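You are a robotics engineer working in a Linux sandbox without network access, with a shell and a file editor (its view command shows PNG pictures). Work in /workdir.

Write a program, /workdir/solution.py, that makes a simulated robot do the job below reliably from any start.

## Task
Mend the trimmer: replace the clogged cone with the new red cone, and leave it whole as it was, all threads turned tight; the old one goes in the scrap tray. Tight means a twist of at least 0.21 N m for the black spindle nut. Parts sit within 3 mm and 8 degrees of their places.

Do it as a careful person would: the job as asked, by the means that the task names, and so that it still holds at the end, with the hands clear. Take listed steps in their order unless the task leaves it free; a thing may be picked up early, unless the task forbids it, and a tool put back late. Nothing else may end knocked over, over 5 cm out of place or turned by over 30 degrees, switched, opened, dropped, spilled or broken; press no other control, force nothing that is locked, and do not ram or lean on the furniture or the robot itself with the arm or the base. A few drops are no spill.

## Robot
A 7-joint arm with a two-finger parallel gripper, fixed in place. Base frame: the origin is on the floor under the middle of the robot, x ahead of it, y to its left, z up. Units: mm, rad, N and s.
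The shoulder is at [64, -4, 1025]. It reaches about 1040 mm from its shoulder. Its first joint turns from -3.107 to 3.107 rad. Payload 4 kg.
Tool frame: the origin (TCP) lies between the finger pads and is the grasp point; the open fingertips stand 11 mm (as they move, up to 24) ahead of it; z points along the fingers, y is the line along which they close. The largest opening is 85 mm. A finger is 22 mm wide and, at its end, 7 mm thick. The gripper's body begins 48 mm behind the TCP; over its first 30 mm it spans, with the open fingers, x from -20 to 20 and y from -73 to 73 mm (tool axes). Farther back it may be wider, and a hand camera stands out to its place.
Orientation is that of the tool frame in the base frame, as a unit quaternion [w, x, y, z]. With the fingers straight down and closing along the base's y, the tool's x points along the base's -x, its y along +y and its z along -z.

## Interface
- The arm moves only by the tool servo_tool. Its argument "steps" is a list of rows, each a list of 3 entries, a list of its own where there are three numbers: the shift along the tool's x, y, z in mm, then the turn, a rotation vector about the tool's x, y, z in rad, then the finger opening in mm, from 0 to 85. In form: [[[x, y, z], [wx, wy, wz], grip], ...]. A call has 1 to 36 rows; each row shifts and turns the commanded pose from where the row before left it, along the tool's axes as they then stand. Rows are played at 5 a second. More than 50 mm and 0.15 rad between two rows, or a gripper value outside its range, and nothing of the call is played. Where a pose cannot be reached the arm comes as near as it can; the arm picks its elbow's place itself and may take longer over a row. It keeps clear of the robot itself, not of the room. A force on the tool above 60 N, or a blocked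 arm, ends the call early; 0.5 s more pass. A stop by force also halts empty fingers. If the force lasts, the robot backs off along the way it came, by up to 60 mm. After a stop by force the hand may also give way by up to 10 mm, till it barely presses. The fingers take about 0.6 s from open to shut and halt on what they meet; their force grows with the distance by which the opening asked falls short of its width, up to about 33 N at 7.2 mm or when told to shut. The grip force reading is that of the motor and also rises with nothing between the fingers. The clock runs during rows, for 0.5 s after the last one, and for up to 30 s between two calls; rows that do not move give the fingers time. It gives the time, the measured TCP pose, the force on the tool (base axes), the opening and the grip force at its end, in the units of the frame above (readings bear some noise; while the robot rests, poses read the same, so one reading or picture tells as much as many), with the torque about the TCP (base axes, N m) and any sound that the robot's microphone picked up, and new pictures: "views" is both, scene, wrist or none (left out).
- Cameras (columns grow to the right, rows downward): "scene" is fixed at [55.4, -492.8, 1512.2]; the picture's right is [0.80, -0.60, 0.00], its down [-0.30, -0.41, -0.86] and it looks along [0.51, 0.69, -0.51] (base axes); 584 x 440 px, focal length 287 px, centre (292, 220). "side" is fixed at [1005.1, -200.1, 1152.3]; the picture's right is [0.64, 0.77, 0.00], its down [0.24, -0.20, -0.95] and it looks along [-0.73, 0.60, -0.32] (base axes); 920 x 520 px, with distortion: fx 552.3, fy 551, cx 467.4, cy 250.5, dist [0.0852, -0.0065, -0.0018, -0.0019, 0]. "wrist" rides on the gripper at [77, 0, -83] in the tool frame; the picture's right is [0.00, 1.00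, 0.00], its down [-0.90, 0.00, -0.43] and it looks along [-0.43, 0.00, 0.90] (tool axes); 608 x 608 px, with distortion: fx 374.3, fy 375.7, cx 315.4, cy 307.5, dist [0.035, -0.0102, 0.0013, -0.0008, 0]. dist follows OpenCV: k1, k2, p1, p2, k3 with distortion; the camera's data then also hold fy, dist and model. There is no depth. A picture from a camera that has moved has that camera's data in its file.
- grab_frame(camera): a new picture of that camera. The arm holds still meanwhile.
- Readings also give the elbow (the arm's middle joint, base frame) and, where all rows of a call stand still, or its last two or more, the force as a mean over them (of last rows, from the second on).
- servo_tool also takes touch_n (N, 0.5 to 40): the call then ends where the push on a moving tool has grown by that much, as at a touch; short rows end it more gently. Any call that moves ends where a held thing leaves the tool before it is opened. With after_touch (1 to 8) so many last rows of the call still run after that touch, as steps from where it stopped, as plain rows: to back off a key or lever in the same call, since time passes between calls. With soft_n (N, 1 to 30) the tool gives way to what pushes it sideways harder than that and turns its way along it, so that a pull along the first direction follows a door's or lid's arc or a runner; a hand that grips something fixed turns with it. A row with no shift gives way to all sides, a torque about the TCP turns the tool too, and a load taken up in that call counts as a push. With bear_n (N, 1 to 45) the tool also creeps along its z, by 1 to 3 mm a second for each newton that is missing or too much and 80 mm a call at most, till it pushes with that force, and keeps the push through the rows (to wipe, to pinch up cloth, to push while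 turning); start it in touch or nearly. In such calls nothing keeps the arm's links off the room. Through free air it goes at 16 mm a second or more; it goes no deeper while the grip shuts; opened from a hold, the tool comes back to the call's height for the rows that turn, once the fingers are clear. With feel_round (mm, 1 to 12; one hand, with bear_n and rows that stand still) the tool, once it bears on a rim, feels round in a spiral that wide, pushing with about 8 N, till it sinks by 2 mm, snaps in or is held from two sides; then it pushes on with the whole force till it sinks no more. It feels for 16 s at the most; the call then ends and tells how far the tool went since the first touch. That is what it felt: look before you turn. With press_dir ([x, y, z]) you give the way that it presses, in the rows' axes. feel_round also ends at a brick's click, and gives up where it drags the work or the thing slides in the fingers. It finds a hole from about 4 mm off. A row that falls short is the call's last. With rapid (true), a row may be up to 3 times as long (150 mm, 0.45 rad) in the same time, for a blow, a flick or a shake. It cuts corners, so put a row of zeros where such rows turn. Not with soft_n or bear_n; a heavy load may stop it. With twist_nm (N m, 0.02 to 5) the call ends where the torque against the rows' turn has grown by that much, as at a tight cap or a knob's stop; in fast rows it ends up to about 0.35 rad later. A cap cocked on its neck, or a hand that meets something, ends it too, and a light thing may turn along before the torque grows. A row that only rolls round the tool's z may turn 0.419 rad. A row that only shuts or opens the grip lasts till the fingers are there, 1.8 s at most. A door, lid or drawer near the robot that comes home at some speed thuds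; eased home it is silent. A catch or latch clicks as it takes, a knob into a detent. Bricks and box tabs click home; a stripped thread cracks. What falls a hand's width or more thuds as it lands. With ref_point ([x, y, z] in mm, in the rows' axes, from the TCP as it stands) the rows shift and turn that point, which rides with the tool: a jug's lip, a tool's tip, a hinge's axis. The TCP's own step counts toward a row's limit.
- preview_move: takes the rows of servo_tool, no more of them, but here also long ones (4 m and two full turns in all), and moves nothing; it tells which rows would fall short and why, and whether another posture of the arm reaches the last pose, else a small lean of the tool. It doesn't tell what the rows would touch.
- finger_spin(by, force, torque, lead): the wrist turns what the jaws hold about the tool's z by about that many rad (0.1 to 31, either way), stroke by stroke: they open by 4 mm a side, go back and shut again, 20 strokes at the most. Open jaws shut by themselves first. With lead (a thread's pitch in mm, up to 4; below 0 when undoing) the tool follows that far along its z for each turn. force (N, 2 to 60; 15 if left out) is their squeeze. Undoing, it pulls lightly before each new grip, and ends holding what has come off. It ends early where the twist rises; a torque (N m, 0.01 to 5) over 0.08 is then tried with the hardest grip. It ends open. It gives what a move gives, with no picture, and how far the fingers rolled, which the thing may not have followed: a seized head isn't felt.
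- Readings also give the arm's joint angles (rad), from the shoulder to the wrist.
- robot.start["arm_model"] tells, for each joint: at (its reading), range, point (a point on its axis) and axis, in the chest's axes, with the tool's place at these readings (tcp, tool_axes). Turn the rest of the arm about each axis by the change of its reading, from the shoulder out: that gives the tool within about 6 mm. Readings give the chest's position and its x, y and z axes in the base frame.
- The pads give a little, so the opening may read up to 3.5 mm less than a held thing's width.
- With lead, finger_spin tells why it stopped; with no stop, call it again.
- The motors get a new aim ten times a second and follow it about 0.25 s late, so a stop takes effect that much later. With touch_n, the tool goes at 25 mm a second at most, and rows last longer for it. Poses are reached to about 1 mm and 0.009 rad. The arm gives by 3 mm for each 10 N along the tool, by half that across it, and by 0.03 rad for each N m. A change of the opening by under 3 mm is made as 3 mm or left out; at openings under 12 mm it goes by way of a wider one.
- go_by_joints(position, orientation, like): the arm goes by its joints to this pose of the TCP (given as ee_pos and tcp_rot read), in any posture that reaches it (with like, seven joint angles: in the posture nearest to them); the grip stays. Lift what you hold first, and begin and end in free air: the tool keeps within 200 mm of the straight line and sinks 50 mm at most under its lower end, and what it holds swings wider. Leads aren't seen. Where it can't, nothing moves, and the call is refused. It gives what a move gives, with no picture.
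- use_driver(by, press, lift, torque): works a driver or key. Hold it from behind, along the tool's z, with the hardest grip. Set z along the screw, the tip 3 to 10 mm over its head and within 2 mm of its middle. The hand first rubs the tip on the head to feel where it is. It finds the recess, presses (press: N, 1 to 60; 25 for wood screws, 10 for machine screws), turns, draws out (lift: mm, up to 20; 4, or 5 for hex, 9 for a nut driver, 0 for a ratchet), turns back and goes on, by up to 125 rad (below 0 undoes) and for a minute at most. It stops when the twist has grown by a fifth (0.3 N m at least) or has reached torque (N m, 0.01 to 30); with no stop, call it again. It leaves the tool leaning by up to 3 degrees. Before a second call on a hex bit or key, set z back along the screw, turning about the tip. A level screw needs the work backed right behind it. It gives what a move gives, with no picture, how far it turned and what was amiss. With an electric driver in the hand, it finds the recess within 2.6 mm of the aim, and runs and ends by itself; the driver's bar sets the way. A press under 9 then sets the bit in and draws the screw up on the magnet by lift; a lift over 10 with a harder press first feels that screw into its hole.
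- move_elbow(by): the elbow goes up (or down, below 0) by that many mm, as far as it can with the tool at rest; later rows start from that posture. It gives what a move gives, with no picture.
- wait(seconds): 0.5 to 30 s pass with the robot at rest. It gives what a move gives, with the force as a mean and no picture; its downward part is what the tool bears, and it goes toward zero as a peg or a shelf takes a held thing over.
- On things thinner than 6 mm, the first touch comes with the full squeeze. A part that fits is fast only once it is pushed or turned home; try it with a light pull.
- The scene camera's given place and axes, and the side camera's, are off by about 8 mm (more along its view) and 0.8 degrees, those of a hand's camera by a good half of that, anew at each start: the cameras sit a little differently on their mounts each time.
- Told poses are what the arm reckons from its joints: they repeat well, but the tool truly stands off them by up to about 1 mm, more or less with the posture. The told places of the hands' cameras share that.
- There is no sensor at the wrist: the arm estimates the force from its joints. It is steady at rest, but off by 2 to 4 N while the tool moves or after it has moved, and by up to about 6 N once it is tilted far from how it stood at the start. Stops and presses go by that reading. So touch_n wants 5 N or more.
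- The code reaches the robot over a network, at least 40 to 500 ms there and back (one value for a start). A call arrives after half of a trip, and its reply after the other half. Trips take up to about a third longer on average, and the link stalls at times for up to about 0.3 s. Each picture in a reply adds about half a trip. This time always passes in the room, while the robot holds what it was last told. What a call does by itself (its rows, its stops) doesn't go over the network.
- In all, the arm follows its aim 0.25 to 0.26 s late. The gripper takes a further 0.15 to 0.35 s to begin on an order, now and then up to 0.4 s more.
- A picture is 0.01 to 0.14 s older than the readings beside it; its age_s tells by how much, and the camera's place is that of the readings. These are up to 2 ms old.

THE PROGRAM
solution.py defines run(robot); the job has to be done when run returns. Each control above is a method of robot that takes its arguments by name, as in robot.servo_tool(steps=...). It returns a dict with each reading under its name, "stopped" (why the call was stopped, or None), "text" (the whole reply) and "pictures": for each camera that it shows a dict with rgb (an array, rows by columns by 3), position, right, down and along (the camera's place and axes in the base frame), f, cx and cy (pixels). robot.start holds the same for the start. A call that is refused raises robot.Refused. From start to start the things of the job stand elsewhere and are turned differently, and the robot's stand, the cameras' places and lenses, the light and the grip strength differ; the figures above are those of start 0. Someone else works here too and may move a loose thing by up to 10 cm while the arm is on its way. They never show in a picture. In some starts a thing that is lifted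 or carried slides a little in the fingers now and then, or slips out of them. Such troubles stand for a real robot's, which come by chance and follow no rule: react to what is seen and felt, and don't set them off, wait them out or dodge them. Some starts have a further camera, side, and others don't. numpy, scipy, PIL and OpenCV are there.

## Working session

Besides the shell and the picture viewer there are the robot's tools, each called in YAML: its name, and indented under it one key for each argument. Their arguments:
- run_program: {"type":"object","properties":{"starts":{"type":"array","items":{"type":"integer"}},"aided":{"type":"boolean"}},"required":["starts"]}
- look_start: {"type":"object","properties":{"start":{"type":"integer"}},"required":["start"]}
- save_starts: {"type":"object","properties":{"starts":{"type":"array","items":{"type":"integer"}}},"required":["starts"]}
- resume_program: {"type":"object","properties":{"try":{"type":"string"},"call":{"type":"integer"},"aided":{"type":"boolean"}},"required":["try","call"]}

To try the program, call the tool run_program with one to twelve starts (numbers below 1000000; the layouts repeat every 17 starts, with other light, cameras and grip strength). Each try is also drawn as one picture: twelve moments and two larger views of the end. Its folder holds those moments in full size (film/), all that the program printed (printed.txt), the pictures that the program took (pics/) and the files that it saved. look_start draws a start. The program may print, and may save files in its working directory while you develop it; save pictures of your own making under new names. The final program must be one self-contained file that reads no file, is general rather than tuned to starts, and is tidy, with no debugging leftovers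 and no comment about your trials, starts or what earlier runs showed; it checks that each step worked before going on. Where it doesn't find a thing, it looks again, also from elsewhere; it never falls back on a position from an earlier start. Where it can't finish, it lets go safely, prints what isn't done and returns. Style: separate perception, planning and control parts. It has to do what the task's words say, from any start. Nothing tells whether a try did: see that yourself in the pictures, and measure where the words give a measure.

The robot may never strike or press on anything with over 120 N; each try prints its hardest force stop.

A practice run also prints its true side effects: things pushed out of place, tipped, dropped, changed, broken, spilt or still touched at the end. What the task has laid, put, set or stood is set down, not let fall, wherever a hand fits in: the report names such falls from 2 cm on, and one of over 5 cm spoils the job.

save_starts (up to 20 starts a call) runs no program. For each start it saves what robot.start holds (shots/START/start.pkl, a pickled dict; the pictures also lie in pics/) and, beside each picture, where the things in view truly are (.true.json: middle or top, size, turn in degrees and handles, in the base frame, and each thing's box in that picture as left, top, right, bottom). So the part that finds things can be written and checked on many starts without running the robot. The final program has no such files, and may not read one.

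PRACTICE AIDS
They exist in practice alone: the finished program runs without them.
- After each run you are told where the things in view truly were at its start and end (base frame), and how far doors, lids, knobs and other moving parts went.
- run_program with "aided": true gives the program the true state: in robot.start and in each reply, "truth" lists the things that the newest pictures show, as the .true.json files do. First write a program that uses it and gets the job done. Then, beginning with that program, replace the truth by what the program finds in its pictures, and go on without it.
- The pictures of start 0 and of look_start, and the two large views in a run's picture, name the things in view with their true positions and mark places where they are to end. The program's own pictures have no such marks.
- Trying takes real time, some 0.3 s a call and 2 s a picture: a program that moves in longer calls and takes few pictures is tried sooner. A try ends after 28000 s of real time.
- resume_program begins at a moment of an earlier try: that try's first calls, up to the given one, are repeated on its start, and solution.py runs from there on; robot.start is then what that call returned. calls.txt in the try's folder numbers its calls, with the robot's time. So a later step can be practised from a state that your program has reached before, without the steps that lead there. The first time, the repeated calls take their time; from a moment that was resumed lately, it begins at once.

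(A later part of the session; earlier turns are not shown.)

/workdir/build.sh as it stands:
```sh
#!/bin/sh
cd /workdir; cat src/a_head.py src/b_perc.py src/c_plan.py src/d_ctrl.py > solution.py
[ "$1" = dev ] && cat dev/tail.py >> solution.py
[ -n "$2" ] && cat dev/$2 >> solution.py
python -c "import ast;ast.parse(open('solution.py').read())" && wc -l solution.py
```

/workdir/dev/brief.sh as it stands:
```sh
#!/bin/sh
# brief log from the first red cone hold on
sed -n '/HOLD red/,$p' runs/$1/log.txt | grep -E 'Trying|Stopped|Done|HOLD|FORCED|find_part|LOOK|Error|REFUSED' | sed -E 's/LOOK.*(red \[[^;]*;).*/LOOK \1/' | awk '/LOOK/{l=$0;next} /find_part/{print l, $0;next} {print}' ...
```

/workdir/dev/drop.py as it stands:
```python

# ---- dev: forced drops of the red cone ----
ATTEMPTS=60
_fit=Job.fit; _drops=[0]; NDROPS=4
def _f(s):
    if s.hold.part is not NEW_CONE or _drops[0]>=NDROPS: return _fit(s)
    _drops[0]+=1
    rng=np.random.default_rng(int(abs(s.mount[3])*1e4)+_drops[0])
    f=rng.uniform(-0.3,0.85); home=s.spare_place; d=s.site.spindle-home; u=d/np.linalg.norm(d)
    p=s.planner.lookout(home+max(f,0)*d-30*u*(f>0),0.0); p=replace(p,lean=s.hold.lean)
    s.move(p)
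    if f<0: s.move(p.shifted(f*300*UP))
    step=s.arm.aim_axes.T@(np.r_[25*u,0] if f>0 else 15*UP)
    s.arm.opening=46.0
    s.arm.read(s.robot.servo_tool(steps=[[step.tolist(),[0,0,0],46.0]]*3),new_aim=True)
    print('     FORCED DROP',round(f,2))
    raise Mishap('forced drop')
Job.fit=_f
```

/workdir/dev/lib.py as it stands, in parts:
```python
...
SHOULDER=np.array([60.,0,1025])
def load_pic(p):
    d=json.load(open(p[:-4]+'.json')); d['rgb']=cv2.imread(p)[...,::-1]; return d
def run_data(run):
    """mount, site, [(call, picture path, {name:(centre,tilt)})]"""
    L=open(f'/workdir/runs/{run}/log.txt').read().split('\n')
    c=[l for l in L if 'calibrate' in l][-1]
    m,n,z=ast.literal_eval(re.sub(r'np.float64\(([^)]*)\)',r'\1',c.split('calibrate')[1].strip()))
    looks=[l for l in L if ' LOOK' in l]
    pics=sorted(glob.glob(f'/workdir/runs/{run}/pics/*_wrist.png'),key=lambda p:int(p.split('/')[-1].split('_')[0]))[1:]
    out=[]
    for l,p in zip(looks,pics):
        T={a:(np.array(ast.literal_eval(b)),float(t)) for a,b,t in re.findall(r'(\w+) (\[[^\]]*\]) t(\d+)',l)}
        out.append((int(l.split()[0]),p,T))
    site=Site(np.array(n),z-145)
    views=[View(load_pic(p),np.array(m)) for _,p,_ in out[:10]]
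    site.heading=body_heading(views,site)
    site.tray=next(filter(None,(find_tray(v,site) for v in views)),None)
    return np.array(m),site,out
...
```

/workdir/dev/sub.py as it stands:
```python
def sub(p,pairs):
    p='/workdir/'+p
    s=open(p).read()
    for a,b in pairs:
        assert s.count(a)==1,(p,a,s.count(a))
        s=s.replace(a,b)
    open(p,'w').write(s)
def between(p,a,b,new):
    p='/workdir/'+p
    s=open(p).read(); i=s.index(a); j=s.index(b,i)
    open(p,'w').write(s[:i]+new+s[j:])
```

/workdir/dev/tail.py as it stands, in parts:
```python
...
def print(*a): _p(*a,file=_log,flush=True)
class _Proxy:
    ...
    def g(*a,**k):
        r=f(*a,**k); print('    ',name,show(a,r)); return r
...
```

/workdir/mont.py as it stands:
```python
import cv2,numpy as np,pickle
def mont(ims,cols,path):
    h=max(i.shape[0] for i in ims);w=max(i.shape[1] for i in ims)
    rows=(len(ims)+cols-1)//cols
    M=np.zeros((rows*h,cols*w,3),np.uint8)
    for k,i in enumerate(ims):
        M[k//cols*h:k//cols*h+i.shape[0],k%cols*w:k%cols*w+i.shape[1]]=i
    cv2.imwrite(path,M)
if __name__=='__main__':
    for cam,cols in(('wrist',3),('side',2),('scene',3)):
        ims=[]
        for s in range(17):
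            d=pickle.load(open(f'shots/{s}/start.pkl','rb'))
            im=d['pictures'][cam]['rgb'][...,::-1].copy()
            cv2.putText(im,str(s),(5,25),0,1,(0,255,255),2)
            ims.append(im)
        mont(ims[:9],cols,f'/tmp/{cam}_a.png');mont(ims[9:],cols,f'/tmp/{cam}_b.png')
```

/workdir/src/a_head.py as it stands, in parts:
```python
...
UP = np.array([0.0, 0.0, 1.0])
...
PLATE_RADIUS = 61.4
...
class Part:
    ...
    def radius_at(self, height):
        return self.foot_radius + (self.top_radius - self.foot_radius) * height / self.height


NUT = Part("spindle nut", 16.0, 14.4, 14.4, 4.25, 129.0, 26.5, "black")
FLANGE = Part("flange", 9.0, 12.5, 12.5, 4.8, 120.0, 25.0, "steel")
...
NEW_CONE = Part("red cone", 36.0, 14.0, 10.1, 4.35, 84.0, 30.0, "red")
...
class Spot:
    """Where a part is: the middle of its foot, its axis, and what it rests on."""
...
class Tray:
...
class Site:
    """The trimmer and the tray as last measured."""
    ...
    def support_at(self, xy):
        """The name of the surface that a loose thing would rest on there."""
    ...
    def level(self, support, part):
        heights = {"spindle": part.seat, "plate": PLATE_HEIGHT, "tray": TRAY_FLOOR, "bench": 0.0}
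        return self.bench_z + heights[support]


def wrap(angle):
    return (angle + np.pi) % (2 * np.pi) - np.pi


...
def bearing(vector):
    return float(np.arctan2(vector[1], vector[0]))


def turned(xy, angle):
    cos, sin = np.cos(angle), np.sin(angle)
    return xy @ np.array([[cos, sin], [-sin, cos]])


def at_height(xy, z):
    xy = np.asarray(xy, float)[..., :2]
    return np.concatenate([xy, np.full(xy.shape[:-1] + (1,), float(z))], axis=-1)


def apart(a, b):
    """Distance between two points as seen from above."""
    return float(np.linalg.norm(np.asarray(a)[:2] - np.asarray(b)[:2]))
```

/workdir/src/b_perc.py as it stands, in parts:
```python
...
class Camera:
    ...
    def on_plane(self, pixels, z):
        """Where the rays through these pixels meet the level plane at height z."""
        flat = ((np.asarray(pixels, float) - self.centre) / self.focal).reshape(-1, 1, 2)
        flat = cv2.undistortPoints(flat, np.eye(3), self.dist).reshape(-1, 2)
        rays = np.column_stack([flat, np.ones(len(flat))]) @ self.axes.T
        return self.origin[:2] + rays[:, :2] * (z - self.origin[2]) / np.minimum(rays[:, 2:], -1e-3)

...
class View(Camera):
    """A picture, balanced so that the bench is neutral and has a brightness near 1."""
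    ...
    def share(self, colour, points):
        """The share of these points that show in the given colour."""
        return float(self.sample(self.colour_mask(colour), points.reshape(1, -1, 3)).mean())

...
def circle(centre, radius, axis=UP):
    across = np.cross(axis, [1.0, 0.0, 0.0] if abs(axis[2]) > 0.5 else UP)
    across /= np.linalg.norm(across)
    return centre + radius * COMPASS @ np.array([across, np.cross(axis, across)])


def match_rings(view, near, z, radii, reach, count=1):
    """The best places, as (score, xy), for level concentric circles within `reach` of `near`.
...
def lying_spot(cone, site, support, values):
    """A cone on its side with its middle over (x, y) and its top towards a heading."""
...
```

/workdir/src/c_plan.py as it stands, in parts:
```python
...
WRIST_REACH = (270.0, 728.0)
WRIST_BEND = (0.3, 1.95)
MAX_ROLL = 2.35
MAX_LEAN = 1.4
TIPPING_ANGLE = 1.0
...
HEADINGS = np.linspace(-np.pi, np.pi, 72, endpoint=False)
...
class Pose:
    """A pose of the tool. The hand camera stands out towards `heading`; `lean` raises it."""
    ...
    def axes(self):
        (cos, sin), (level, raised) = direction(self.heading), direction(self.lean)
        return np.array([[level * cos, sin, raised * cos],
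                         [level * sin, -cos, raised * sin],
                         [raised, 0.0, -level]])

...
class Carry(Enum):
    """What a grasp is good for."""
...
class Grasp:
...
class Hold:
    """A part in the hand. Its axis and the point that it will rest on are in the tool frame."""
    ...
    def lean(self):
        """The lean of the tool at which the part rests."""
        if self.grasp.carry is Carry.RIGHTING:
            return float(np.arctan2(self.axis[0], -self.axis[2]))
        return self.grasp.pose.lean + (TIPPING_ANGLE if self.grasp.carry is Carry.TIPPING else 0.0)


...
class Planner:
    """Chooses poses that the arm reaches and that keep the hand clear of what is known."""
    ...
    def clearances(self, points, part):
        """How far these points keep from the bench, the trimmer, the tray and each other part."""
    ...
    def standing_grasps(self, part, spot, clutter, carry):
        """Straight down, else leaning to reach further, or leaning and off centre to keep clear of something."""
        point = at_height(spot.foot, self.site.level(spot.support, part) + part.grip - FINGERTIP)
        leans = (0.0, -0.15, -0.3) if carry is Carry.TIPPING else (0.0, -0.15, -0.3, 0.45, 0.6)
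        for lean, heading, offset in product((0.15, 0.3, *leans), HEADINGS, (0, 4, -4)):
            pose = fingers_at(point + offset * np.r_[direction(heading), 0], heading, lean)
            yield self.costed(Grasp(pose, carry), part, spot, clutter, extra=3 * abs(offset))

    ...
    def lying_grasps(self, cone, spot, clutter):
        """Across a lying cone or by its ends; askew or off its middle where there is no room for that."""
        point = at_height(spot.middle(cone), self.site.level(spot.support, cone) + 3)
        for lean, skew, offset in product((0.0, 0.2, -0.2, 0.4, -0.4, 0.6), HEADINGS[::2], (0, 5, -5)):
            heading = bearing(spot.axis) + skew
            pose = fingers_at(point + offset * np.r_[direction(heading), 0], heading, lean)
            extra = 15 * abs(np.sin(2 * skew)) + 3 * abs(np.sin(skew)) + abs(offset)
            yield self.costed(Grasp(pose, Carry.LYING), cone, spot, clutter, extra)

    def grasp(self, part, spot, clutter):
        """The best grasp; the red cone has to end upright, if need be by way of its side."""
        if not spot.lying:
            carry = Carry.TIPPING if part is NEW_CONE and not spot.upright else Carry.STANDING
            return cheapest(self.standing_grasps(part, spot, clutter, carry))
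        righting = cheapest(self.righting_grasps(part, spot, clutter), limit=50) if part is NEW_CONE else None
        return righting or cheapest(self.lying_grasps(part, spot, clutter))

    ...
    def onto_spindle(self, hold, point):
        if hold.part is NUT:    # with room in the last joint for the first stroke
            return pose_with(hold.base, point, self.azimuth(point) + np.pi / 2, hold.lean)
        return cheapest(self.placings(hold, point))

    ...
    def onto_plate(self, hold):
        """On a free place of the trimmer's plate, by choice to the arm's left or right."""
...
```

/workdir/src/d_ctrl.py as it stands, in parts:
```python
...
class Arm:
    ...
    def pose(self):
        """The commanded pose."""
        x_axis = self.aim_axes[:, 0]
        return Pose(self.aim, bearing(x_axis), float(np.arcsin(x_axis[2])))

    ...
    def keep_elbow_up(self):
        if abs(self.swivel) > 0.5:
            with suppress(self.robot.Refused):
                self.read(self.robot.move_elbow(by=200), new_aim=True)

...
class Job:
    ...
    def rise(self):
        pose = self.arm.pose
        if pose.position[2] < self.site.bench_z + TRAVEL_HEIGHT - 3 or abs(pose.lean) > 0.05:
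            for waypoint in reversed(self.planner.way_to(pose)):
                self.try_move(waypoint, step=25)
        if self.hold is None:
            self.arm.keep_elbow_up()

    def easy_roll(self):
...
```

```bash
cd /workdir/dev && python - <<'E'
from sub import *
sub('src/c_plan.py',[("MAX_ROLL = 2.35","MAX_ROLL = 2.6")])
sub('src/d_ctrl.py',[("abs(self.swivel) > 0.5","abs(self.swivel) > 0.3"),
('''        if self.hold is None:
            self.arm.keep_elbow_up()
''','''        self.arm.keep_elbow_up()
''')])
E
cat > t22.py <<'E'
from lib import *
import pickle
from collections import Counter
rng=np.random.default_rng(1); tot=Counter()
for s in (0,1,4,6,7,16):
    sp,hd,tr,home=pickle.load(open(f'/tmp/lay{s}.pkl','rb'))
    site=Site(sp,740.,hd,Tray(tr,hd+np.pi/2)); pl=Planner(SHOULDER,site)
    up=Grasp(Pose(np.zeros(3),0.))
    for part in (NUT,FLANGE):
        p=pl.onto_plate(Hold(part,up,part.grip*UP,-UP)); pl.spots[part]=Spot(at_height(p.position,820),UP,'plate')
    n=0
    while n<45:
        kind=('wall','plate','free')[n%3]; xy=sp+rng.uniform(-1,1,2)*{'wall':110,'plate':55,'free':220}[kind]
        sup=site.support_at(xy); post=rng.choice(['up','inv','ly','ly','ly'])
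        if sup=='spindle' or (sup=='plate')!=(kind=='plate'): continue
        z=site.level(sup,NEW_CONE)
        spot={'up':Spot(at_height(xy,z),UP,sup),'inv':Spot(at_height(xy,z+36),-UP,sup),'ly':lying_spot(NEW_CONE,site,sup,(*xy,rng.uniform(-4,4)))}[post]
        pts=np.vstack([circle(spot.foot+h*spot.axis,NEW_CONE.radius_at(h),spot.axis) for h in (0,18,36)]); pts[:,2]=np.maximum(pts[:,2],z+8)
        c=pl.clearances(pts,NEW_CONE).min()
        if c<0 or (kind=='wall' and c>7.9 and rng.random()<.8) or (kind=='plate' and not 28<apart(xy,sp)<56): continue
        n+=1; g=pl.grasp(NEW_CONE,spot,None)
        res=g.carry.name if g else 'NONE'
        if g and g.carry is Carry.STANDING:
            h=Hold(NEW_CONE,g,g.pose.axes.T@(spot.foot-g.pose.position),g.pose.axes.T@UP)
            if pl.onto_spindle(h,at_height(sp,824)) is None: res='NOFIT'
        tot[kind,str(post),res]+=1
        if res in('NONE','NOFIT'): print(s,res,kind,sup,post,'rel',turned(xy-sp,-hd).round(),'r',round(apart(xy,SHOULDER)),'ax',round(wrap(bearing(spot.axis)-hd),2),'clear',round(c,1))
for k in sorted(tot): print(k,tot[k])
E
time python t22.py
```

```text
1 NONE free bench ly rel [45. 92.] r 779 ax 0.8 clear 3.0
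1 NONE wall bench ly rel [ 39. 111.] r 797 ax -2.86 clear 8.0
1 NONE free bench ly rel [ 16. 225.] r 906 ax 0.35 clear 8.0
1 NONE wall bench ly rel [15. 90.] r 772 ax -1.73 clear 4.7
1 NONE free bench inv rel [-125.  138.] r 810 ax -2.36 clear 8.0
1 NONE wall bench up rel [87. 26.] r 725 ax 0.78 clear 7.3
4 NONE wall bench inv rel [93. 57.] r 737 ax -2.36 clear 8.0
4 NONE wall bench up rel [-20.  81.] r 754 ax 0.78 clear 1.2
4 NONE wall bench ly rel [-69.  79.] r 754 ax -2.67 clear 2.3
4 NONE free bench inv rel [-47. 190.] r 864 ax -2.36 clear 8.0
4 NONE wall bench ly rel [18. 99.] r 772 ax -1.85 clear 8.0
4 NONE free bench ly rel [-47. 101.] r 774 ax 3.07 clear 8.0
4 NONE free bench inv rel [ 65. 201.] r 877 ax -2.36 clear 8.0
6 NONE wall bench ly rel [ 26. -78.] r 427 ax 3.02 clear 0.2
7 NONE free bench inv rel [ -8. 279.] r 803 ax -2.36 clear 8.0
7 NONE wall bench ly rel [ 39. -95.] r 428 ax -2.85 clear 8.0
16 NONE wall bench ly rel [-90.  34.] r 711 ax -0.47 clear 3.3
16 NONE free bench ly rel [-91.  64.] r 740 ax 0.62 clear 4.2
16 NONE free bench inv rel [ -9. 154.] r 826 ax -2.36 clear 8.0
16 NONE free bench inv rel [-202.  102.] r 798 ax -2.36 clear 8.0
16 NONE wall bench ly rel [ 10. -84.] r 589 ax -2.93 clear 0.5
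16 NONE wall bench up rel [ 8. 85.] r 757 ax 0.78 clear 4.8
16 NONE wall bench ly rel [ 17. 112.] r 784 ax -2.89 clear 8.0
16 NONE free bench ly rel [ 23. 250.] r 923 ax -0.22 clear 8.0
('free', 'inv', 'NONE') 6
('free', 'inv', 'TIPPING') 11
('free', 'ly', 'LYING') 33
('free', 'ly', 'NONE') 5
('free', 'ly', 'RIGHTING') 21
('free', 'up', 'STANDING') 14
('plate', 'inv', 'TIPPING') 16
('plate', 'ly', 'LYING') 35
('plate', 'ly', 'RIGHTING') 19
('plate', 'up', 'STANDING') 20
('wall', 'inv', 'NONE') 1
('wall', 'inv', 'TIPPING') 20
('wall', 'ly', 'LYING') 40
('wall', 'ly', 'NONE') 9
('wall', 'ly', 'RIGHTING') 5
('wall', 'up', 'NONE') 3
('wall', 'up', 'STANDING') 12
real	1m18.678s
user	1m18.782s
sys	0m0.072s
```

```bash
cd /workdir/dev && python - <<'E'
from sub import *
sub('src/c_plan.py',[("WRIST_BEND = (0.3, 1.95)","WRIST_BEND = (0.12, 1.95)"),
("(0.0, 0.2, -0.2, 0.4, -0.4, 0.6), HEADINGS[::2]","(0.0, 0.2, -0.2, 0.4, -0.4, 0.6, 0.8), HEADINGS[::2]"),
('''        leans = (0.0, -0.15, -0.3) if carry is Carry.TIPPING else (0.0, -0.15, -0.3, 0.45, 0.6)
        for lean, heading, offset in product((0.15, 0.3, *leans), HEADINGS, (0, 4, -4)):''',
'''        for lean, heading, offset in product((0.0, 0.15, -0.15, 0.3, -0.3, 0.45, 0.6), HEADINGS, (0, 4, -4)):'''),
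('''        if self.grasp.carry is Carry.RIGHTING:
            return float(np.arctan2(self.axis[0], -self.axis[2]))
        return self.grasp.pose.lean + (TIPPING_ANGLE if self.grasp.carry is Carry.TIPPING else 0.0)
''','''        lean = self.grasp.pose.lean
        if self.grasp.carry is Carry.RIGHTING:
            return float(np.arctan2(self.axis[0], -self.axis[2]))
        if self.grasp.carry is Carry.TIPPING:
            return lean + TIPPING_ANGLE if lean + TIPPING_ANGLE < MAX_LEAN else lean - TIPPING_ANGLE
        return lean
''')])
sub('dev/drop.py',[("ATTEMPTS=60","ATTEMPTS=25"),("NDROPS=4","NDROPS=3")])
E
cd .. && ./build.sh dev drop.py
```

```text
1340 solution.py
```

run_program:
  starts: [65,67,74,75,69,62]
  aided: true

```text
start 65: the program ran to its end; ended at 1115 s after 327 calls; force stops 0; side effects: none; picture: runs/014_start65/film.png
truly, at the start (base frame, mm): red cone middle [454.0, 542.0, 758.0], turned 122.0 degrees; black spindle nut middle [541.0, 470.0, 877.0], turned -45.0 degrees; clogged cone middle [541.0, 470.0, 842.0], turned -45.0 degrees; scrap tray top [665.0, 326.0, 744.0], turned -45.0 degrees
truly, at the end (base frame, mm): red cone middle [541.0, 471.0, 842.0], turned -62.0 degrees; black spindle nut middle [541.0, 470.0, 877.0], turned -50.0 degrees; clogged cone middle [665.0, 325.0, 762.0], turned 32.0 degrees; scrap tray top [665.0, 326.0, 744.0], turned -45.0 degrees; arch trimmer middle [541.0, 470.0, 811.0], turned -45.0 degrees; cast brush middle [664.0, 552.0, 748.0], turned -37.0 degrees; scrap tray middle [665.0, 326.0, 752.0], turned -45.0 degrees; dial middle [544.0, 700.0, 788.0], turned to 0.0 degrees (shut 0.0, open 355.0); kitchen timer middle [544.0, 700.0, 757.0], turned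 -45.0 degrees; bath time dial middle [783.0, 720.0, 775.0], turned to 0.0 degrees (shut 0.0, open 270.0); bath go key middle [818.0, 695.0, 775.0], slid to -0.0 (shut 0.0, open 2.0); kitchen scale tare button middle [869.0, 339.0, 759.0], slid to -0.0 (shut 0.0, open 2.0); curing time dial middle [574.0, 857.0, 825.0], turned to 0.0 degrees (shut 0.0, open 270.0); kitchen scale middle [891.0, 439.0, 749.0], turned -45.0 degrees; bath lid middle [820.0, 778.0, 880.0], turned -45.0 degrees
truly, parts that move: dial turns from 0 (shut) to 355 (open) degrees: 0 at the start, 0 to 0 on the way, 0 at the end; bath time dial turns from 0 (shut) to 270 (open) degrees: 0 at the start, 0 to 0 on the way, 0 at the end; bath go key slides from 0 (shut) to 2 (open) mm: -0 at the start, -0 to -0 on the way, -0 at the end; kitchen scale tare button slides from 0 (shut) to 2 (open) mm: -0 at the start, -0 to -0 on the way, -0 at the end; curing time dial turns from 0 (shut) to 270 (open) degrees: 0 at the start, 0 to 0 on the way, 0 at the end; top blue cabinet drawer slides from 0 (shut) to 315 (open) mm: 0 at the start, 0 to 0 on the way, 0 at the end; start key slides from 0 (shut) to 2 (open) mm: -0 at the start, -0 to -0 on the way, -0 at the end; curing box door turns from 0 (shut) to 115 (open) degrees: 0 at the start, 0 to 0 on the way, 0 at the end

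start 67: the program ran to its end; ended at 127 s after 47 calls; force stops 0; side effects: none; picture: runs/014_start67/film.png
truly, at the start (base frame, mm): red cone middle [374.0, 685.0, 758.0], turned -152.0 degrees; steel flange middle [541.0, 470.0, 864.0], turned -45.0 degrees; black spindle nut middle [541.0, 470.0, 877.0], turned -45.0 degrees; clogged cone middle [541.0, 470.0, 842.0], turned -45.0 degrees; scrap tray top [665.0, 326.0, 744.0], turned -45.0 degrees
truly, at the end (base frame, mm): red cone middle [374.0, 685.0, 758.0], turned -152.0 degrees; steel flange middle [541.0, 470.0, 864.0], turned -45.0 degrees; black spindle nut middle [541.0, 470.0, 877.0], turned -45.0 degrees; clogged cone middle [541.0, 470.0, 842.0], turned -45.0 degrees; scrap tray top [665.0, 326.0, 744.0], turned -45.0 degrees
truly, parts that move: kitchen scale tare button slides from 0 (shut) to 2 (open) mm: -0 at the start, -0 to -0 on the way, -0 at the end; dial turns from 0 (shut) to 355 (open) degrees: 0 at the start, 0 to 0 on the way, 0 at the end

start 74: the program ran to its end; ended at 1030 s after 330 calls; force stops 0; side effects: none; picture: runs/014_start74/film.png
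truly, at the start (base frame, mm): red cone middle [599.0, 115.0, 758.0], turned 85.0 degrees; steel flange middle [565.0, 0.0, 864.0], turned -90.0 degrees; black spindle nut middle [565.0, 0.0, 877.0], turned -90.0 degrees; clogged cone middle [565.0, 0.0, 842.0], turned -90.0 degrees; scrap tray top [550.0, -190.0, 744.0], turned -90.0 degrees
truly, at the end (base frame, mm): red cone middle [565.0, -1.0, 842.0], turned 4.0 degrees; black spindle nut middle [565.0, 0.0, 877.0], turned -113.0 degrees; clogged cone middle [550.0, -191.0, 762.0], turned -169.0 degrees; scrap tray top [550.0, -190.0, 744.0], turned -90.0 degrees; arch trimmer middle [565.0, 0.0, 811.0], turned -90.0 degrees; cast brush middle [710.0, -30.0, 748.0], turned -82.0 degrees; dial middle [730.0, 160.0, 788.0], turned to 0.0 degrees (shut 0.0, open 355.0); scrap tray middle [550.0, -190.0, 752.0], turned -90.0 degrees; kitchen timer middle [730.0, 160.0, 757.0], turned -90.0 degrees; bath time dial middle [913.0, 5.0, 775.0], turned to 0.0 degrees (shut 0.0, open 270.0); bath go key middle [920.0, -38.0, 775.0], slid to -0.0 (shut 0.0, open 2.0); curing time dial middle [862.0, 250.0, 825.0], turned to 0.0 degrees (shut 0.0, open 270.0); kitchen scale tare button middle [704.0, -325.0, 759.0], slid to -0.0 (shut 0.0, open 2.0); kitchen scale middle [790.0, -270.0, 749.0], turned -90.0 degrees; bath lid middle [980.0, 20.0, 880.0], turned -90.0 degrees
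truly, parts that move: kitchen scale tare button slides from 0 (shut) to 2 (open) mm: -0 at the start, -0 to -0 on the way, -0 at the end; dial turns from 0 (shut) to 355 (open) degrees: 0 at the start, 0 to 0 on the way, 0 at the end; bath time dial turns from 0 (shut) to 270 (open) degrees: 0 at the start, 0 to 0 on the way, 0 at the end; curing time dial turns from 0 (shut) to 270 (open) degrees: 0 at the start, 0 to 0 on the way, 0 at the end; bath go key slides from 0 (shut) to 2 (open) mm: -0 at the start, -0 to -0 on the way, -0 at the end; top blue cabinet drawer slides from 0 (shut) to 315 (open) mm: 0 at the start, 0 to 0 on the way, 0 at the end; start key slides from 0 (shut) to 2 (open) mm: -0 at the start, -0 to -0 on the way, -0 at the end; curing box door turns from 0 (shut) to 115 (open) degrees: 0 at the start, 0 to 0 on the way, 0 at the end

start 75: the program ran to its end; ended at 657 s after 224 calls; force stops 0; side effects: at cone on the floor; picture: runs/014_start75/film.png
truly, at the start (base frame, mm): red cone middle [303.0, 335.0, 758.0], turned 160.0 degrees; steel flange middle [400.0, 400.0, 864.0], turned -45.0 degrees; black spindle nut middle [400.0, 400.0, 877.0], turned -45.0 degrees; clogged cone middle [400.0, 400.0, 842.0], turned -45.0 degrees; scrap tray top [523.0, 255.0, 744.0], turned -45.0 degrees
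truly, at the end (base frame, mm): red cone middle [-93.0, 285.0, 12.0], turned 75.0 degrees; steel flange middle [366.0, 426.0, 824.0], turned 45.0 degrees; black spindle nut middle [432.0, 372.0, 828.0], turned 127.0 degrees; clogged cone middle [522.0, 255.0, 762.0], turned 30.0 degrees; scrap tray top [523.0, 255.0, 744.0], turned -45.0 degrees; cast brush middle [523.0, 481.0, 748.0], turned -37.0 degrees; arch trimmer middle [400.0, 400.0, 811.0], turned -45.0 degrees; dial middle [403.0, 629.0, 788.0], turned to 0.0 degrees (shut 0.0, open 355.0); kitchen timer middle [403.0, 629.0, 757.0], turned -45.0 degrees; bath lid middle [679.0, 707.0, 880.0], turned -45.0 degrees; bath time dial middle [642.0, 649.0, 775.0], turned to 0.0 degrees (shut 0.0, open 270.0); bath go key middle [677.0, 623.0, 775.0], slid to -0.0 (shut 0.0, open 2.0); curing time dial middle [433.0, 786.0, 825.0], turned to 0.0 degrees (shut 0.0, open 270.0); ultrasonic bath middle [679.0, 707.0, 805.0], turned -45.0 degrees; scrap tray middle [523.0, 255.0, 752.0], turned -45.0 degrees; start key middle [430.0, 799.0, 784.0], slid to -0.0 (shut 0.0, open 2.0)
truly, parts that move: dial turns from 0 (shut) to 355 (open) degrees: 0 at the start, 0 to 0 on the way, 0 at the end; bath time dial turns from 0 (shut) to 270 (open) degrees: 0 at the start, 0 to 0 on the way, 0 at the end; curing time dial turns from 0 (shut) to 270 (open) degrees: 0 at the start, 0 to 0 on the way, 0 at the end; bath go key slides from 0 (shut) to 2 (open) mm: -0 at the start, -0 to -0 on the way, -0 at the end; kitchen scale tare button slides from 0 (shut) to 2 (open) mm: -0 at the start, -0 to -0 on the way, -0 at the end; top blue cabinet drawer slides from 0 (shut) to 315 (open) mm: 0 at the start, 0 to 0 on the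 way, 0 at the end; start key slides from 0 (shut) to 2 (open) mm: -0 at the start, -0 to -0 on the way, -0 at the end; second blue cabinet drawer slides from 0 (shut) to 315 (open) mm: 0 at the start, 0 to 0 on the way, 0 at the end

start 69: the program ran to its end; ended at 1060 s after 311 calls; force stops 0; side effects: none; picture: runs/014_start69/film.png
truly, at the start (base frame, mm): red cone middle [394.0, 518.0, 758.0], turned 156.0 degrees; steel flange middle [611.0, 400.0, 864.0], turned -45.0 degrees; black spindle nut middle [611.0, 400.0, 877.0], turned -45.0 degrees; clogged cone middle [611.0, 400.0, 842.0], turned -45.0 degrees; scrap tray top [735.0, 255.0, 744.0], turned -45.0 degrees
truly, at the end (base frame, mm): red cone middle [611.0, 400.0, 842.0], turned 29.0 degrees; steel flange middle [611.0, 400.0, 864.0], turned 138.0 degrees; black spindle nut middle [611.0, 400.0, 877.0], turned -53.0 degrees; clogged cone middle [734.0, 252.0, 762.0], turned -117.0 degrees; scrap tray top [735.0, 255.0, 744.0], turned -45.0 degrees; arch trimmer middle [611.0, 400.0, 811.0], turned -45.0 degrees; cast brush middle [735.0, 481.0, 748.0], turned -37.0 degrees; scrap tray middle [735.0, 255.0, 752.0], turned -45.0 degrees; dial middle [615.0, 630.0, 788.0], turned to 0.0 degrees (shut 0.0, open 355.0); kitchen timer middle [615.0, 630.0, 757.0], turned -45.0 degrees; bath time dial middle [854.0, 650.0, 775.0], turned to 0.0 degrees (shut 0.0, open 270.0); bath go key middle [889.0, 624.0, 775.0], slid to -0.0 (shut 0.0, open 2.0); curing time dial middle [645.0, 787.0, 825.0], turned to 0.0 degrees (shut 0.0, open 270.0); kitchen scale tare button middle [940.0, 268.0, 759.0], slid to -0.0 (shut 0.0, open 2.0); kitchen scale middle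 [962.0, 368.0, 749.0], turned -45.0 degrees; bath lid middle [891.0, 707.0, 880.0], turned -45.0 degrees
truly, parts that move: kitchen scale tare button slides from 0 (shut) to 2 (open) mm: -0 at the start, -0 to -0 on the way, -0 at the end; dial turns from 0 (shut) to 355 (open) degrees: 0 at the start, 0 to 0 on the way, 0 at the end; bath time dial turns from 0 (shut) to 270 (open) degrees: 0 at the start, 0 to 0 on the way, 0 at the end; bath go key slides from 0 (shut) to 2 (open) mm: -0 at the start, -0 to -0 on the way, -0 at the end; curing time dial turns from 0 (shut) to 270 (open) degrees: 0 at the start, 0 to 0 on the way, 0 at the end; top blue cabinet drawer slides from 0 (shut) to 315 (open) mm: 0 at the start, 0 to 0 on the way, 0 at the end; start key slides from 0 (shut) to 2 (open) mm: -0 at the start, -0 to -0 on the way, -0 at the end; curing box door turns from 0 (shut) to 115 (open) degrees: 0 at the start, 0 to 0 on the way, 0 at the end

start 62: the program ran to its end; ended at 1125 s after 358 calls; force stops 0; side effects: none; picture: runs/014_start62/film.png
truly, at the start (base frame, mm): red cone middle [483.0, 516.0, 758.0], turned 61.0 degrees; steel flange middle [612.0, 329.0, 864.0], turned -45.0 degrees; black spindle nut middle [612.0, 329.0, 877.0], turned -45.0 degrees; clogged cone middle [612.0, 329.0, 842.0], turned -45.0 degrees; scrap tray top [735.0, 184.0, 744.0], turned -45.0 degrees
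truly, at the end (base frame, mm): red cone middle [611.0, 329.0, 842.0], turned 90.0 degrees; steel flange middle [611.0, 329.0, 864.0], turned -45.0 degrees; black spindle nut middle [612.0, 329.0, 877.0], turned -54.0 degrees; clogged cone middle [734.0, 184.0, 762.0], turned 44.0 degrees; scrap tray top [735.0, 184.0, 744.0], turned -45.0 degrees; arch trimmer middle [612.0, 329.0, 811.0], turned -45.0 degrees; cast brush middle [735.0, 410.0, 748.0], turned -37.0 degrees; dial middle [615.0, 559.0, 788.0], turned to 0.0 degrees (shut 0.0, open 355.0); scrap tray middle [735.0, 184.0, 752.0], turned -45.0 degrees; kitchen timer middle [615.0, 559.0, 757.0], turned -45.0 degrees; bath time dial middle [854.0, 579.0, 775.0], turned to 0.0 degrees (shut 0.0, open 270.0); bath go key middle [889.0, 553.0, 775.0], slid to -0.0 (shut 0.0, open 2.0); curing time dial middle [645.0, 716.0, 825.0], turned to 0.0 degrees (shut 0.0, open 270.0); kitchen scale tare button middle [940.0, 198.0, 759.0], slid to -0.0 (shut 0.0, open 2.0); kitchen scale middle [962.0, 297.0, 749.0], turned -45.0 degrees; bath lid middle [891.0, 637.0, 880.0], turned -45.0 degrees
truly, parts that move: kitchen scale tare button slides from 0 (shut) to 2 (open) mm: -0 at the start, -0 to -0 on the way, -0 at the end; dial turns from 0 (shut) to 355 (open) degrees: 0 at the start, 0 to 0 on the way, 0 at the end; bath time dial turns from 0 (shut) to 270 (open) degrees: 0 at the start, 0 to 0 on the way, 0 at the end; bath go key slides from 0 (shut) to 2 (open) mm: -0 at the start, -0 to -0 on the way, -0 at the end; curing time dial turns from 0 (shut) to 270 (open) degrees: 0 at the start, 0 to 0 on the way, 0 at the end; top blue cabinet drawer slides from 0 (shut) to 315 (open) mm: 0 at the start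, 0 to 0 on the way, 0 at the end; start key slides from 0 (shut) to 2 (open) mm: -0 at the start, -0 to -0 on the way, -0 at the end; curing box door turns from 0 (shut) to 115 (open) degrees: 0 at the start, 0 to 0 on the way, 0 at the end
```

```bash
cd /workdir; grep -v LOOK runs/014_start67/log.txt | tail -n 14 | cut -c1-200; grep -E "find_|calib" runs/014_start67/log.txt | cut -c1-150; for s in 65 74 75 69 62; do echo == $s; dev/brief.sh 014_start$s | sed -n '1,/HOLD flange/p' | grep -v "forced drop" | sed -E "s/\('red cone', \(?//; s/ red cone//; s/LOOK red //; s/\[[-0-9. ]+\] ([-0-9.]+ [-0-9.]+ [0-9.]+)$/\1/" | awk '/None/{n++;next} {if(n)printf "(%d None) ",n; n=0; print}' | cut -c1-110 | awk '!/^[0-9]+ /{print;p=0;next} {last=$0; if(!p)print; p=1}'; done
```

```text
     find_trimmer None
 36 servo 12 t100.3 [431.5, 252.9, 1080.4] F[2.1, -1.2, -1.0] w85.1/0.1 q[-0.3, 1.3, 0.1, 1.5, 1.5] e1420 
     find_trimmer None
 38 servo 23 t106.9 [431.0, 252.7, 1080.3] F[-0.4, -0.3, 1.6] w85.1/0.1 q[0.3, 1.4, -0.1, 1.5, -1.5] e1423 
     find_trimmer None
 40 servo 13 t111.5 [430.5, -254.8, 1080.3] F[0.3, -1.1, -0.2] w85.1/0.0 q[0.6, 1.4, -0.2, 1.5, 0.2] e1418 
     find_trimmer None
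 42 servo 12 t115.7 [430.2, -254.5, 1080.5] F[-0.1, -0.2, 0.4] w85.1/0.0 q[0.3, 1.4, -0.1, 1.5, 1.7] e1423 
     find_trimmer None
 44 servo 23 t122.2 [430.6, -253.8, 1080.5] F[1.9, -0.7, 1.4] w85.1/0.0 q[0.9, 1.4, -0.3, 1.5, -1.3] e1407 
     find_trimmer None
Stopped: the trimmer is nowhere in sight. Not done: find the trimmer; find the red cone; take off the nut; take off the flange; put the clogged cone in the scrap tray; put on the red cone; put on the 
 46 move_ 0{'by': 200} t125.7 [430.7, -254.7, 1080.7] F[1.2, -0.1, 3.1] w85.1/0.1 q[0.3, 1.4, -0.1, 1.5, -1.5] e1422 out of reach, approached as far as the arm can: row 1
 47 servo 3 t127.2 [429.9, -254.2, 999.4] F[1.7, 0.2, 0.5] w85.1/0.1 q[0.3, 1.5, -0.1, 1.2, -1.4] e1415 
     find_trimmer [536.2 482.6]
     find_trimmer None
     find_trimmer None
     find_trimmer [538.7 477. ]
     find_trimmer None
     find_trimmer None
     find_trimmer None
     find_trimmer [538.1 477.8]
     find_trimmer None
     find_trimmer None
     find_trimmer None
     find_trimmer [538.6 477.4]
     find_trimmer None
     find_trimmer None
     find_trimmer None
     find_trimmer None
     find_trimmer None
     find_trimmer None
     find_trimmer None
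     find_trimmer None
     find_trimmer None
     find_trimmer None
== 65
 HOLD STANDING 0.0 0.0 25.5
Trying again: the slipped out of the fingers.
101 [433.0, 570.0, 752.0] t96; 'bench', [444.8, 555.3, 753.7], [-0.58, 0.81, -0.11]))
 HOLD LYING 0.0 0.0 36.0
120 [415.0, 581.0, 752.0] t96; 'bench', [433.5, 575.8, 753.7], [-0.96, 0.27, -0.11]))
 HOLD RIGHTING -0.4 1.28 26.2
140 [512.0, 441.0, 838.0] t0; 'plate', [513.5, 440.9, 819.7], ''))
 HOLD STANDING 0.0 0.0 25.5
 FORCED DROP 0.28
153 [405.0, 501.0, 752.0] t96; 'bench', [392.9, 514.0, 753.7], [0.71, -0.7, -0.11]))
 HOLD RIGHTING 0.0 1.68 25.5
174 [514.0, 440.0, 838.0] t0; 'plate', [515.0, 440.3, 819.7], ''))
 HOLD STANDING 0.0 0.0 25.9
 FORCED DROP 0.39
(2 None) 191 [426.0, 636.0, 752.0] t96; 'bench', [418.8, 620.1, 753.7], [0.55, 0.83, -0.11]))
193 [426.0, 636.0, 752.0] t96; 'bench', [418.2, 620.4, 753.7], [0.54, 0.83, -0.11]))
 HOLD LYING 0.2 0.2 25.5
215 [356.0, 603.0, 752.0] t96; 'bench', [374.0, 595.2, 753.7], [-0.89, 0.44, -0.11]))
 HOLD RIGHTING -0.4 1.28 26.9
235 [512.0, 442.0, 838.0] t0; 'plate', [513.1, 442.2, 819.7], ''))
 HOLD STANDING 0.0 0.0 25.2
 FORCED DROP 0.35
(3 None) 254 [381.0, 653.0, 758.0] t0; 'bench', [382.6, 652.5, 739.7], ''))
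256 [381.0, 653.0, 758.0] t0; 'bench', [382.6, 652.6, 739.7], ''))
 HOLD STANDING 0.15 0.15 25.9
279 [541.0, 470.0, 842.0] t0; 'spindle', [542.3, 470.3, 823.7], ''))
 HOLD flange STANDING 0.0 0.0 24.5
== 74
 HOLD STANDING 0.0 0.0 25.9
 FORCED DROP 0.67
106 [603.0, 7.0, 832.0] t96; 'plate', [591.1, 19.4, 833.6], [0.73, -0.68, -0.11]))
 HOLD RIGHTING -0.4 1.28 26.9
129 [523.0, -1.0, 838.0] t0; 'plate', [524.1, -0.5, 819.6], ''))
 HOLD STANDING 0.0 0.0 25.3
 FORCED DROP -0.27
144 [539.0, 111.0, 752.0] t96; 'bench', [546.3, 127.9, 753.6], [-0.4, -0.91, -0.11]))
 HOLD LYING -0.2 -0.2 25.6
Trying again: the slipped out of the fingers.
160 [486.0, 128.0, 752.0] t96; 'bench', [469.7, 122.0, 753.6], [0.94, 0.32, -0.11]))
 HOLD LYING 0.2 0.2 25.9
183 [621.0, 217.0, 752.0] t96; 'bench', [606.9, 207.0, 753.6], [0.83, 0.55, -0.11]))
 HOLD RIGHTING -0.2 1.48 25.6
203 [608.0, 0.0, 838.0] t0; 'plate', [608.3, -0.2, 819.6], ''))
 HOLD STANDING 0.0 0.0 25.6
 FORCED DROP 0.37
217 [515.0, 81.0, 752.0] t96; 'bench', [499.2, 86.5, 753.6], [0.95, -0.29, -0.11]))
 HOLD LYING -0.2 -0.2 42.9
242 [539.0, 158.0, 752.0] t96; 'bench', [524.1, 149.0, 753.6], [0.86, 0.5, -0.11]))
 HOLD RIGHTING -0.4 1.28 26.9
262 [525.0, -2.0, 838.0] t0; 'plate', [525.7, -2.5, 819.6], ''))
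 HOLD STANDING 0.0 0.0 25.3
281 [565.0, -1.0, 842.0] t0; 'spindle', [565.8, -0.0, 823.6], ''))
 HOLD flange STANDING 0.0 0.0 25.0
== 75
 HOLD STANDING 0.15 0.15 25.2
 FORCED DROP -0.24
110 [299.0, 344.0, 758.0] t0; 'bench', [298.1, 343.5, 740.0], ''))
 HOLD STANDING 0.15 0.15 25.6
 FORCED DROP 0.01
127 [336.0, 298.0, 752.0] t96; 'bench', [348.7, 285.5, 754.0], [-0.73, 0.67, -0.11]))
 HOLD LYING 0.2 0.2 37.3
150 [240.0, 433.0, 752.0] t96; 'bench', [247.6, 416.1, 754.0], [-0.44, 0.89, -0.11]))
 HOLD RIGHTING -0.4 1.28 26.8
171 [372.0, 366.0, 838.0] t0; 'plate', [371.2, 365.8, 820.0], ''))
 HOLD STANDING 0.0 0.0 25.9
 FORCED DROP 0.1
(20 None) Stopped: the is nowhere in sight. Not done: put on the red cone; put on the flange; screw the nut on
== 69
 HOLD STANDING 0.0 0.0 25.3
 FORCED DROP 0.76
112 [578.0, 384.0, 832.0] t96; 'plate', [584.1, 400.6, 834.2], [-0.37, -0.92, -0.11]))
 HOLD RIGHTING -0.4 1.28 26.0
134 [578.0, 374.0, 838.0] t0; 'plate', [577.5, 374.3, 820.2], ''))
 HOLD STANDING 0.0 0.0 25.5
 FORCED DROP 0.12
147 [411.0, 496.0, 752.0] t96; 'bench', [428.4, 495.4, 754.2], [-0.99, 0.06, -0.11]))
 HOLD RIGHTING -0.2 1.48 26.5
170 [578.0, 373.0, 838.0] t0; 'plate', [577.8, 373.4, 820.2], ''))
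 HOLD STANDING 0.0 0.0 26.0
 FORCED DROP 0.11
183 [564.0, 480.0, 752.0] t96; 'bench', [551.3, 492.4, 754.2], [0.71, -0.69, -0.11]))
 HOLD LYING -0.2 -0.2 26.5
Trying again: the slipped out of the fingers.
199 [540.0, 511.0, 752.0] t96; 'bench', [525.8, 522.5, 754.2], [0.75, -0.65, -0.11]))
 HOLD LYING 0.2 0.2 26.9
223 [366.0, 594.0, 752.0] t96; 'bench', [349.7, 602.5, 754.2], [0.86, -0.49, -0.11]))
 HOLD RIGHTING -0.4 1.28 27.1
246 [578.0, 374.0, 838.0] t0; 'plate', [577.1, 374.2, 820.2], ''))
 HOLD STANDING 0.0 0.0 26.0
266 [611.0, 400.0, 842.0] t0; 'spindle', [610.9, 399.6, 824.2], ''))
 HOLD flange STANDING 0.0 0.0 24.4
== 62
 HOLD STANDING 0.0 0.0 25.5
Trying again: the slipped out of the fingers.
117 [458.0, 589.0, 752.0] t96; 'bench', [440.4, 586.7, 754.1], [0.99, 0.02, -0.11]))
 HOLD LYING 0.2 0.2 25.9
141 [497.0, 470.0, 752.0] t96; 'bench', [504.7, 452.6, 754.1], [-0.43, 0.89, -0.11]))
 HOLD RIGHTING -0.4 1.28 27.3
Trying again: the slipped out of the fingers.
154 [468.0, 498.0, 752.0] t96; 'bench', [456.2, 509.4, 754.1], [0.66, -0.74, -0.11]))
 HOLD RIGHTING -0.2 1.48 26.2
178 [576.0, 305.0, 838.0] t0; 'plate', [576.5, 303.4, 820.1], ''))
 HOLD STANDING 0.0 0.0 25.5
 FORCED DROP 0.68
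191 [544.0, 429.0, 752.0] t96; 'bench', [553.5, 412.4, 754.1], [-0.56, 0.82, -0.11]))
 HOLD RIGHTING -0.4 1.28 26.9
214 [575.0, 306.0, 838.0] t0; 'plate', [575.2, 304.9, 820.1], ''))
 HOLD STANDING 0.0 0.0 25.9
 FORCED DROP 0.78
(2 None) 231 [536.0, 475.0, 752.0] t96; 'bench', [533.4, 491.0, 754.1], [0.13, -0.99, -0.11]))
233 [536.0, 475.0, 752.0] t96; 'bench', [534.3, 490.4, 754.1], [0.11, -0.99, -0.11]))
 HOLD RIGHTING 0.0 1.68 25.2
253 [574.0, 308.0, 838.0] t0; 'plate', [573.3, 306.5, 820.1], ''))
 HOLD STANDING 0.0 0.0 25.9
 FORCED DROP 0.44
266 [508.0, 447.0, 752.0] t96; 'bench', [522.4, 436.0, 754.1], [-0.82, 0.56, -0.11]))
 HOLD RIGHTING -0.4 1.28 25.9
289 [577.0, 306.0, 838.0] t0; 'plate', [577.1, 303.9, 820.1], ''))
 HOLD STANDING 0.0 0.0 25.2
310 [611.0, 329.0, 842.0] t0; 'spindle', [611.6, 327.5, 824.1], ''))
 HOLD flange STANDING 0.0 0.0 24.1
```

```bash
cd /workdir/dev && cat > t23.py <<'E'
from lib import *
ps=sorted(glob.glob('/workdir/runs/014_start67/pics/*_wrist.png'))[1:7]
ims=[]
for p in ps:
    v=View(load_pic(p)); below=v.on_plane(v.centre,820)[0]
    ms=match_rings(v,below,820,(PLATE_RADIUS,),330,3)
    print(p[-14:],[(round(s,2),xy.round().tolist()) for s,xy in ms])
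    for s,xy in ms[:1]:
        for s2,xy2 in match_rings(v,xy,885,(14.4,4.25),12,2): print('     nut',round(s2,2),xy2.round(1),v.share('black',circle(at_height(xy2,885),9.3)), [round(match_rings(v,xy2,885,(r,),2)[0][0],2) if match_rings(v,xy2,885,(r,),2) else None for r in (14.4,4.25)])
    ims.append(cv2.imread(p))
mont(ims[:3],3,'/tmp/m.png')
E
python t23.py
```

```text
/004_wrist.png [(0.62, [668.0, 332.0]), (0.43, [654.0, 315.0]), (0.42, [541.0, 485.0])]
     nut 0.11 [669.2 323.4] 0.0 [None, 0.12]
     nut 0.11 [675.9 336.3] 0.0 [0.23, None]
/007_wrist.png [(0.42, [626.0, 361.0]), (0.42, [337.0, 379.0]), (0.4, [334.0, 384.0])]
     nut 0.1 [627.3 358. ] 0.0 [None, 0.18]
     nut 0.1 [622.2 353.5] 0.0 [None, 0.19]
/009_wrist.png [(0.62, [645.0, 335.0]), (0.45, [648.0, 350.0]), (0.42, [629.0, 321.0])]
     nut 0.21 [642.  325.3] 0.0 [None, 0.23]
     nut 0.2 [648.4 341.2] 0.0 [0.22, 0.22]
/012_wrist.png [(0.63, [662.0, 308.0]), (0.43, [651.0, 293.0]), (0.42, [543.0, 474.0])]
     nut 0.25 [655.  312.7] 0.0 [None, 0.22]
     nut 0.19 [656.7 316.4] 0.0 [0.29, None]
/015_wrist.png [(0.44, [627.0, 359.0]), (0.42, [340.0, 375.0]), (0.4, [623.0, 350.0])]
     nut 0.13 [632.6 362.8] 0.0 [0.13, 0.18]
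/017_wrist.png [(0.63, [670.0, 329.0]), (0.55, [667.0, 320.0]), (0.43, [657.0, 312.0])]
     nut 0.13 [680.1 327.5] 0.0 [None, 0.13]
     nut 0.11 [662.5 320.3] 0.0 [None, None]
```

View /tmp/m.png

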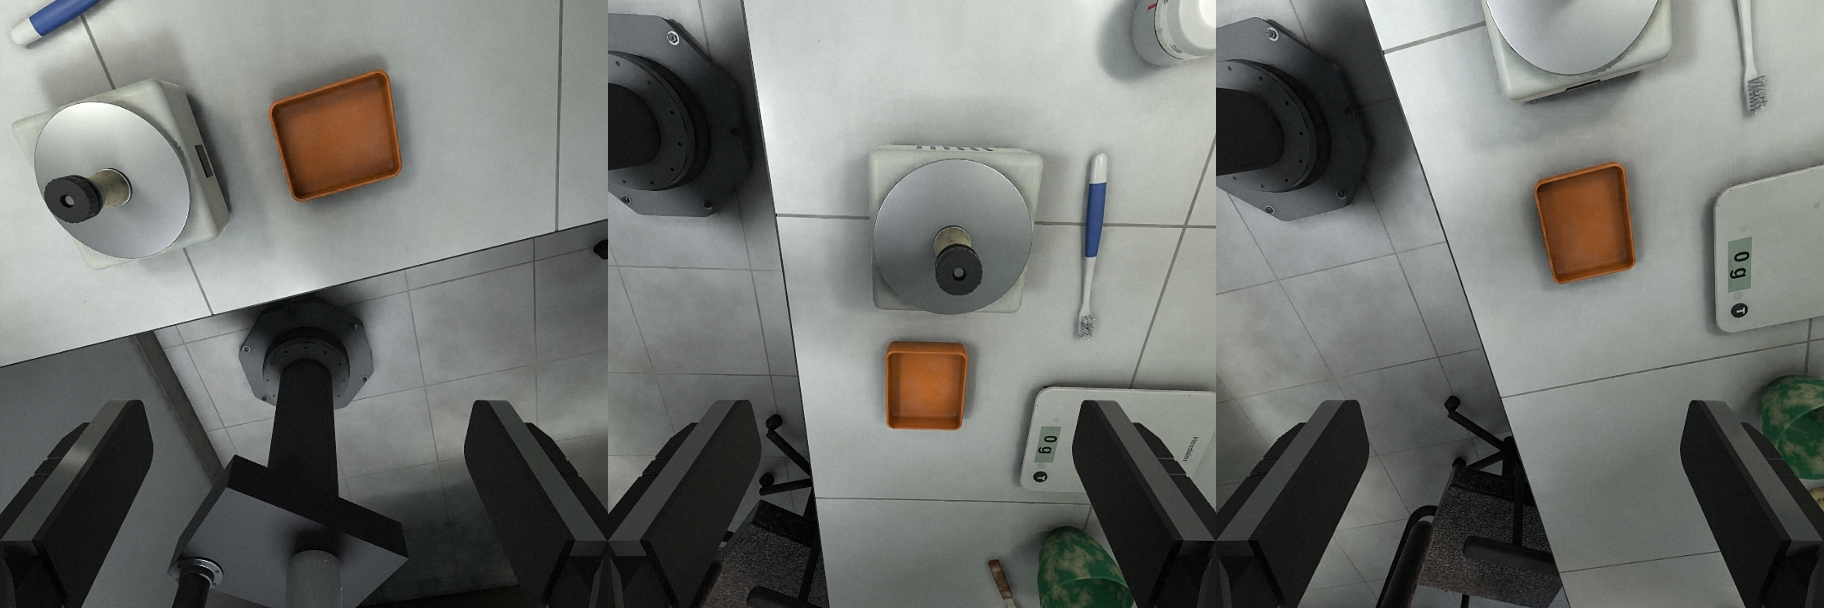

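```bash
cd /workdir/dev && cat > t24.py <<'E'
from lib import *
ps=sorted(glob.glob('/workdir/runs/014_start67/pics/*_wrist.png'))[1:3]
for p in ps:
    v=View(load_pic(p))
    print([(dz,[(round(s,2)) for s,xy in match_rings(v,(541,470),820+dz,(PLATE_RADIUS,),30,1)],[(round(s,2)) for s,xy in match_rings(v,(541,470),885+dz,(14.4,4.25),30,1)]) for dz in (-18,-12,-6,0,6,12,18)])
for f in sorted(glob.glob('/workdir/runs/01[1-4]*/log.txt')):
    c=[l for l in open(f) if 'calibrate' in l]
    if c: 
        m,n,z=ast.literal_eval(re.sub(r'np.float64\(([^)]*)\)',r'\1',c[-1].split('calibrate')[1].strip()))
        print(f.split('/')[-2][9:],np.round(m[3:],0),np.round(np.degrees(m[:3]),1),z,end=' | ')
E
python t24.py
```

```text
[(-18, [0.33], [0.5]), (-12, [0.33], [0.57]), (-6, [0.36], [0.65]), (0, [0.4], [0.72]), (6, [0.5], [0.75]), (12, [0.79], [0.77]), (18, [0.88], [0.78])]
[(-18, [0.31], [0.39]), (-12, [0.34], [0.43]), (-6, [0.33], [0.5]), (0, [0.34], [0.6]), (6, [0.4], [0.68]), (12, [0.6], [0.72]), (18, [0.75], [0.74])]
34 [4. 0. 1.] [ 0.  -0.3 -0. ] 884.8 | 44 [-0.  4. -1.] [ 0.1 -0.3 -0.4] 886.0 | 50 [ 0.  3. -4.] [0.1 0.2 0.2] 884.5 | 51 [ 4. -1. -4.] [-0.4  0.4 -0. ] 884.8 | 52 [-4.  3.  5.] [-0.6 -0.1  0.2] 884.3 | 53 [-0.  8. -0.] [0.3 0.1 0.4] 884.8 | 54 [3. 1. 4.] [-0.4 -0.1  0. ] 884.8 | 55 [-2.  2.  7.] [-0.4 -0.9 -0.1] 885.4 | 56 [1. 3. 0.] [-0.4 -0.2 -0.4] 884.4 | 57 [ 1. -5. -1.] [-0.1 -0.  -0.1] 885.1 | 58 [ 5. -1.  1.] [-0.2  0.4  0.6] 885.1 | 59 [ -1.   2. -13.] [-0.1  0.4  0.2] 885.0 | 60 [ 4. -2.  5.] [-0.8  0.3 -0.5] 884.4 | 61 [-1.  2. -0.] [ 0.4  0.2 -0.3] 884.8 | 62 [-4. -1. -3.] [-0.6  0.2 -0.1] 885.1 | 51 [ 4. -1. -4.] [-0.2  0.4 -0.2] 884.9 | 55 [-2.  2.  8.] [-0.2 -0.9 -0.1] 885.5 | 62 [-3. -2. -4.] [-0.8  0.1 -0. ] 885.1 | 65 [1. 4. 3.] [-0.2  0.5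  0.3] 884.7 | 69 [-2.  4. -0.] [-0.2  0.4  0.1] 885.2 | 74 [ 4. -1. -2.] [ 0.4  0.1 -0.1] 884.6 | 75 [ 4.  1. -8.] [0.2 0.5 0.2] 885.0 | 
```

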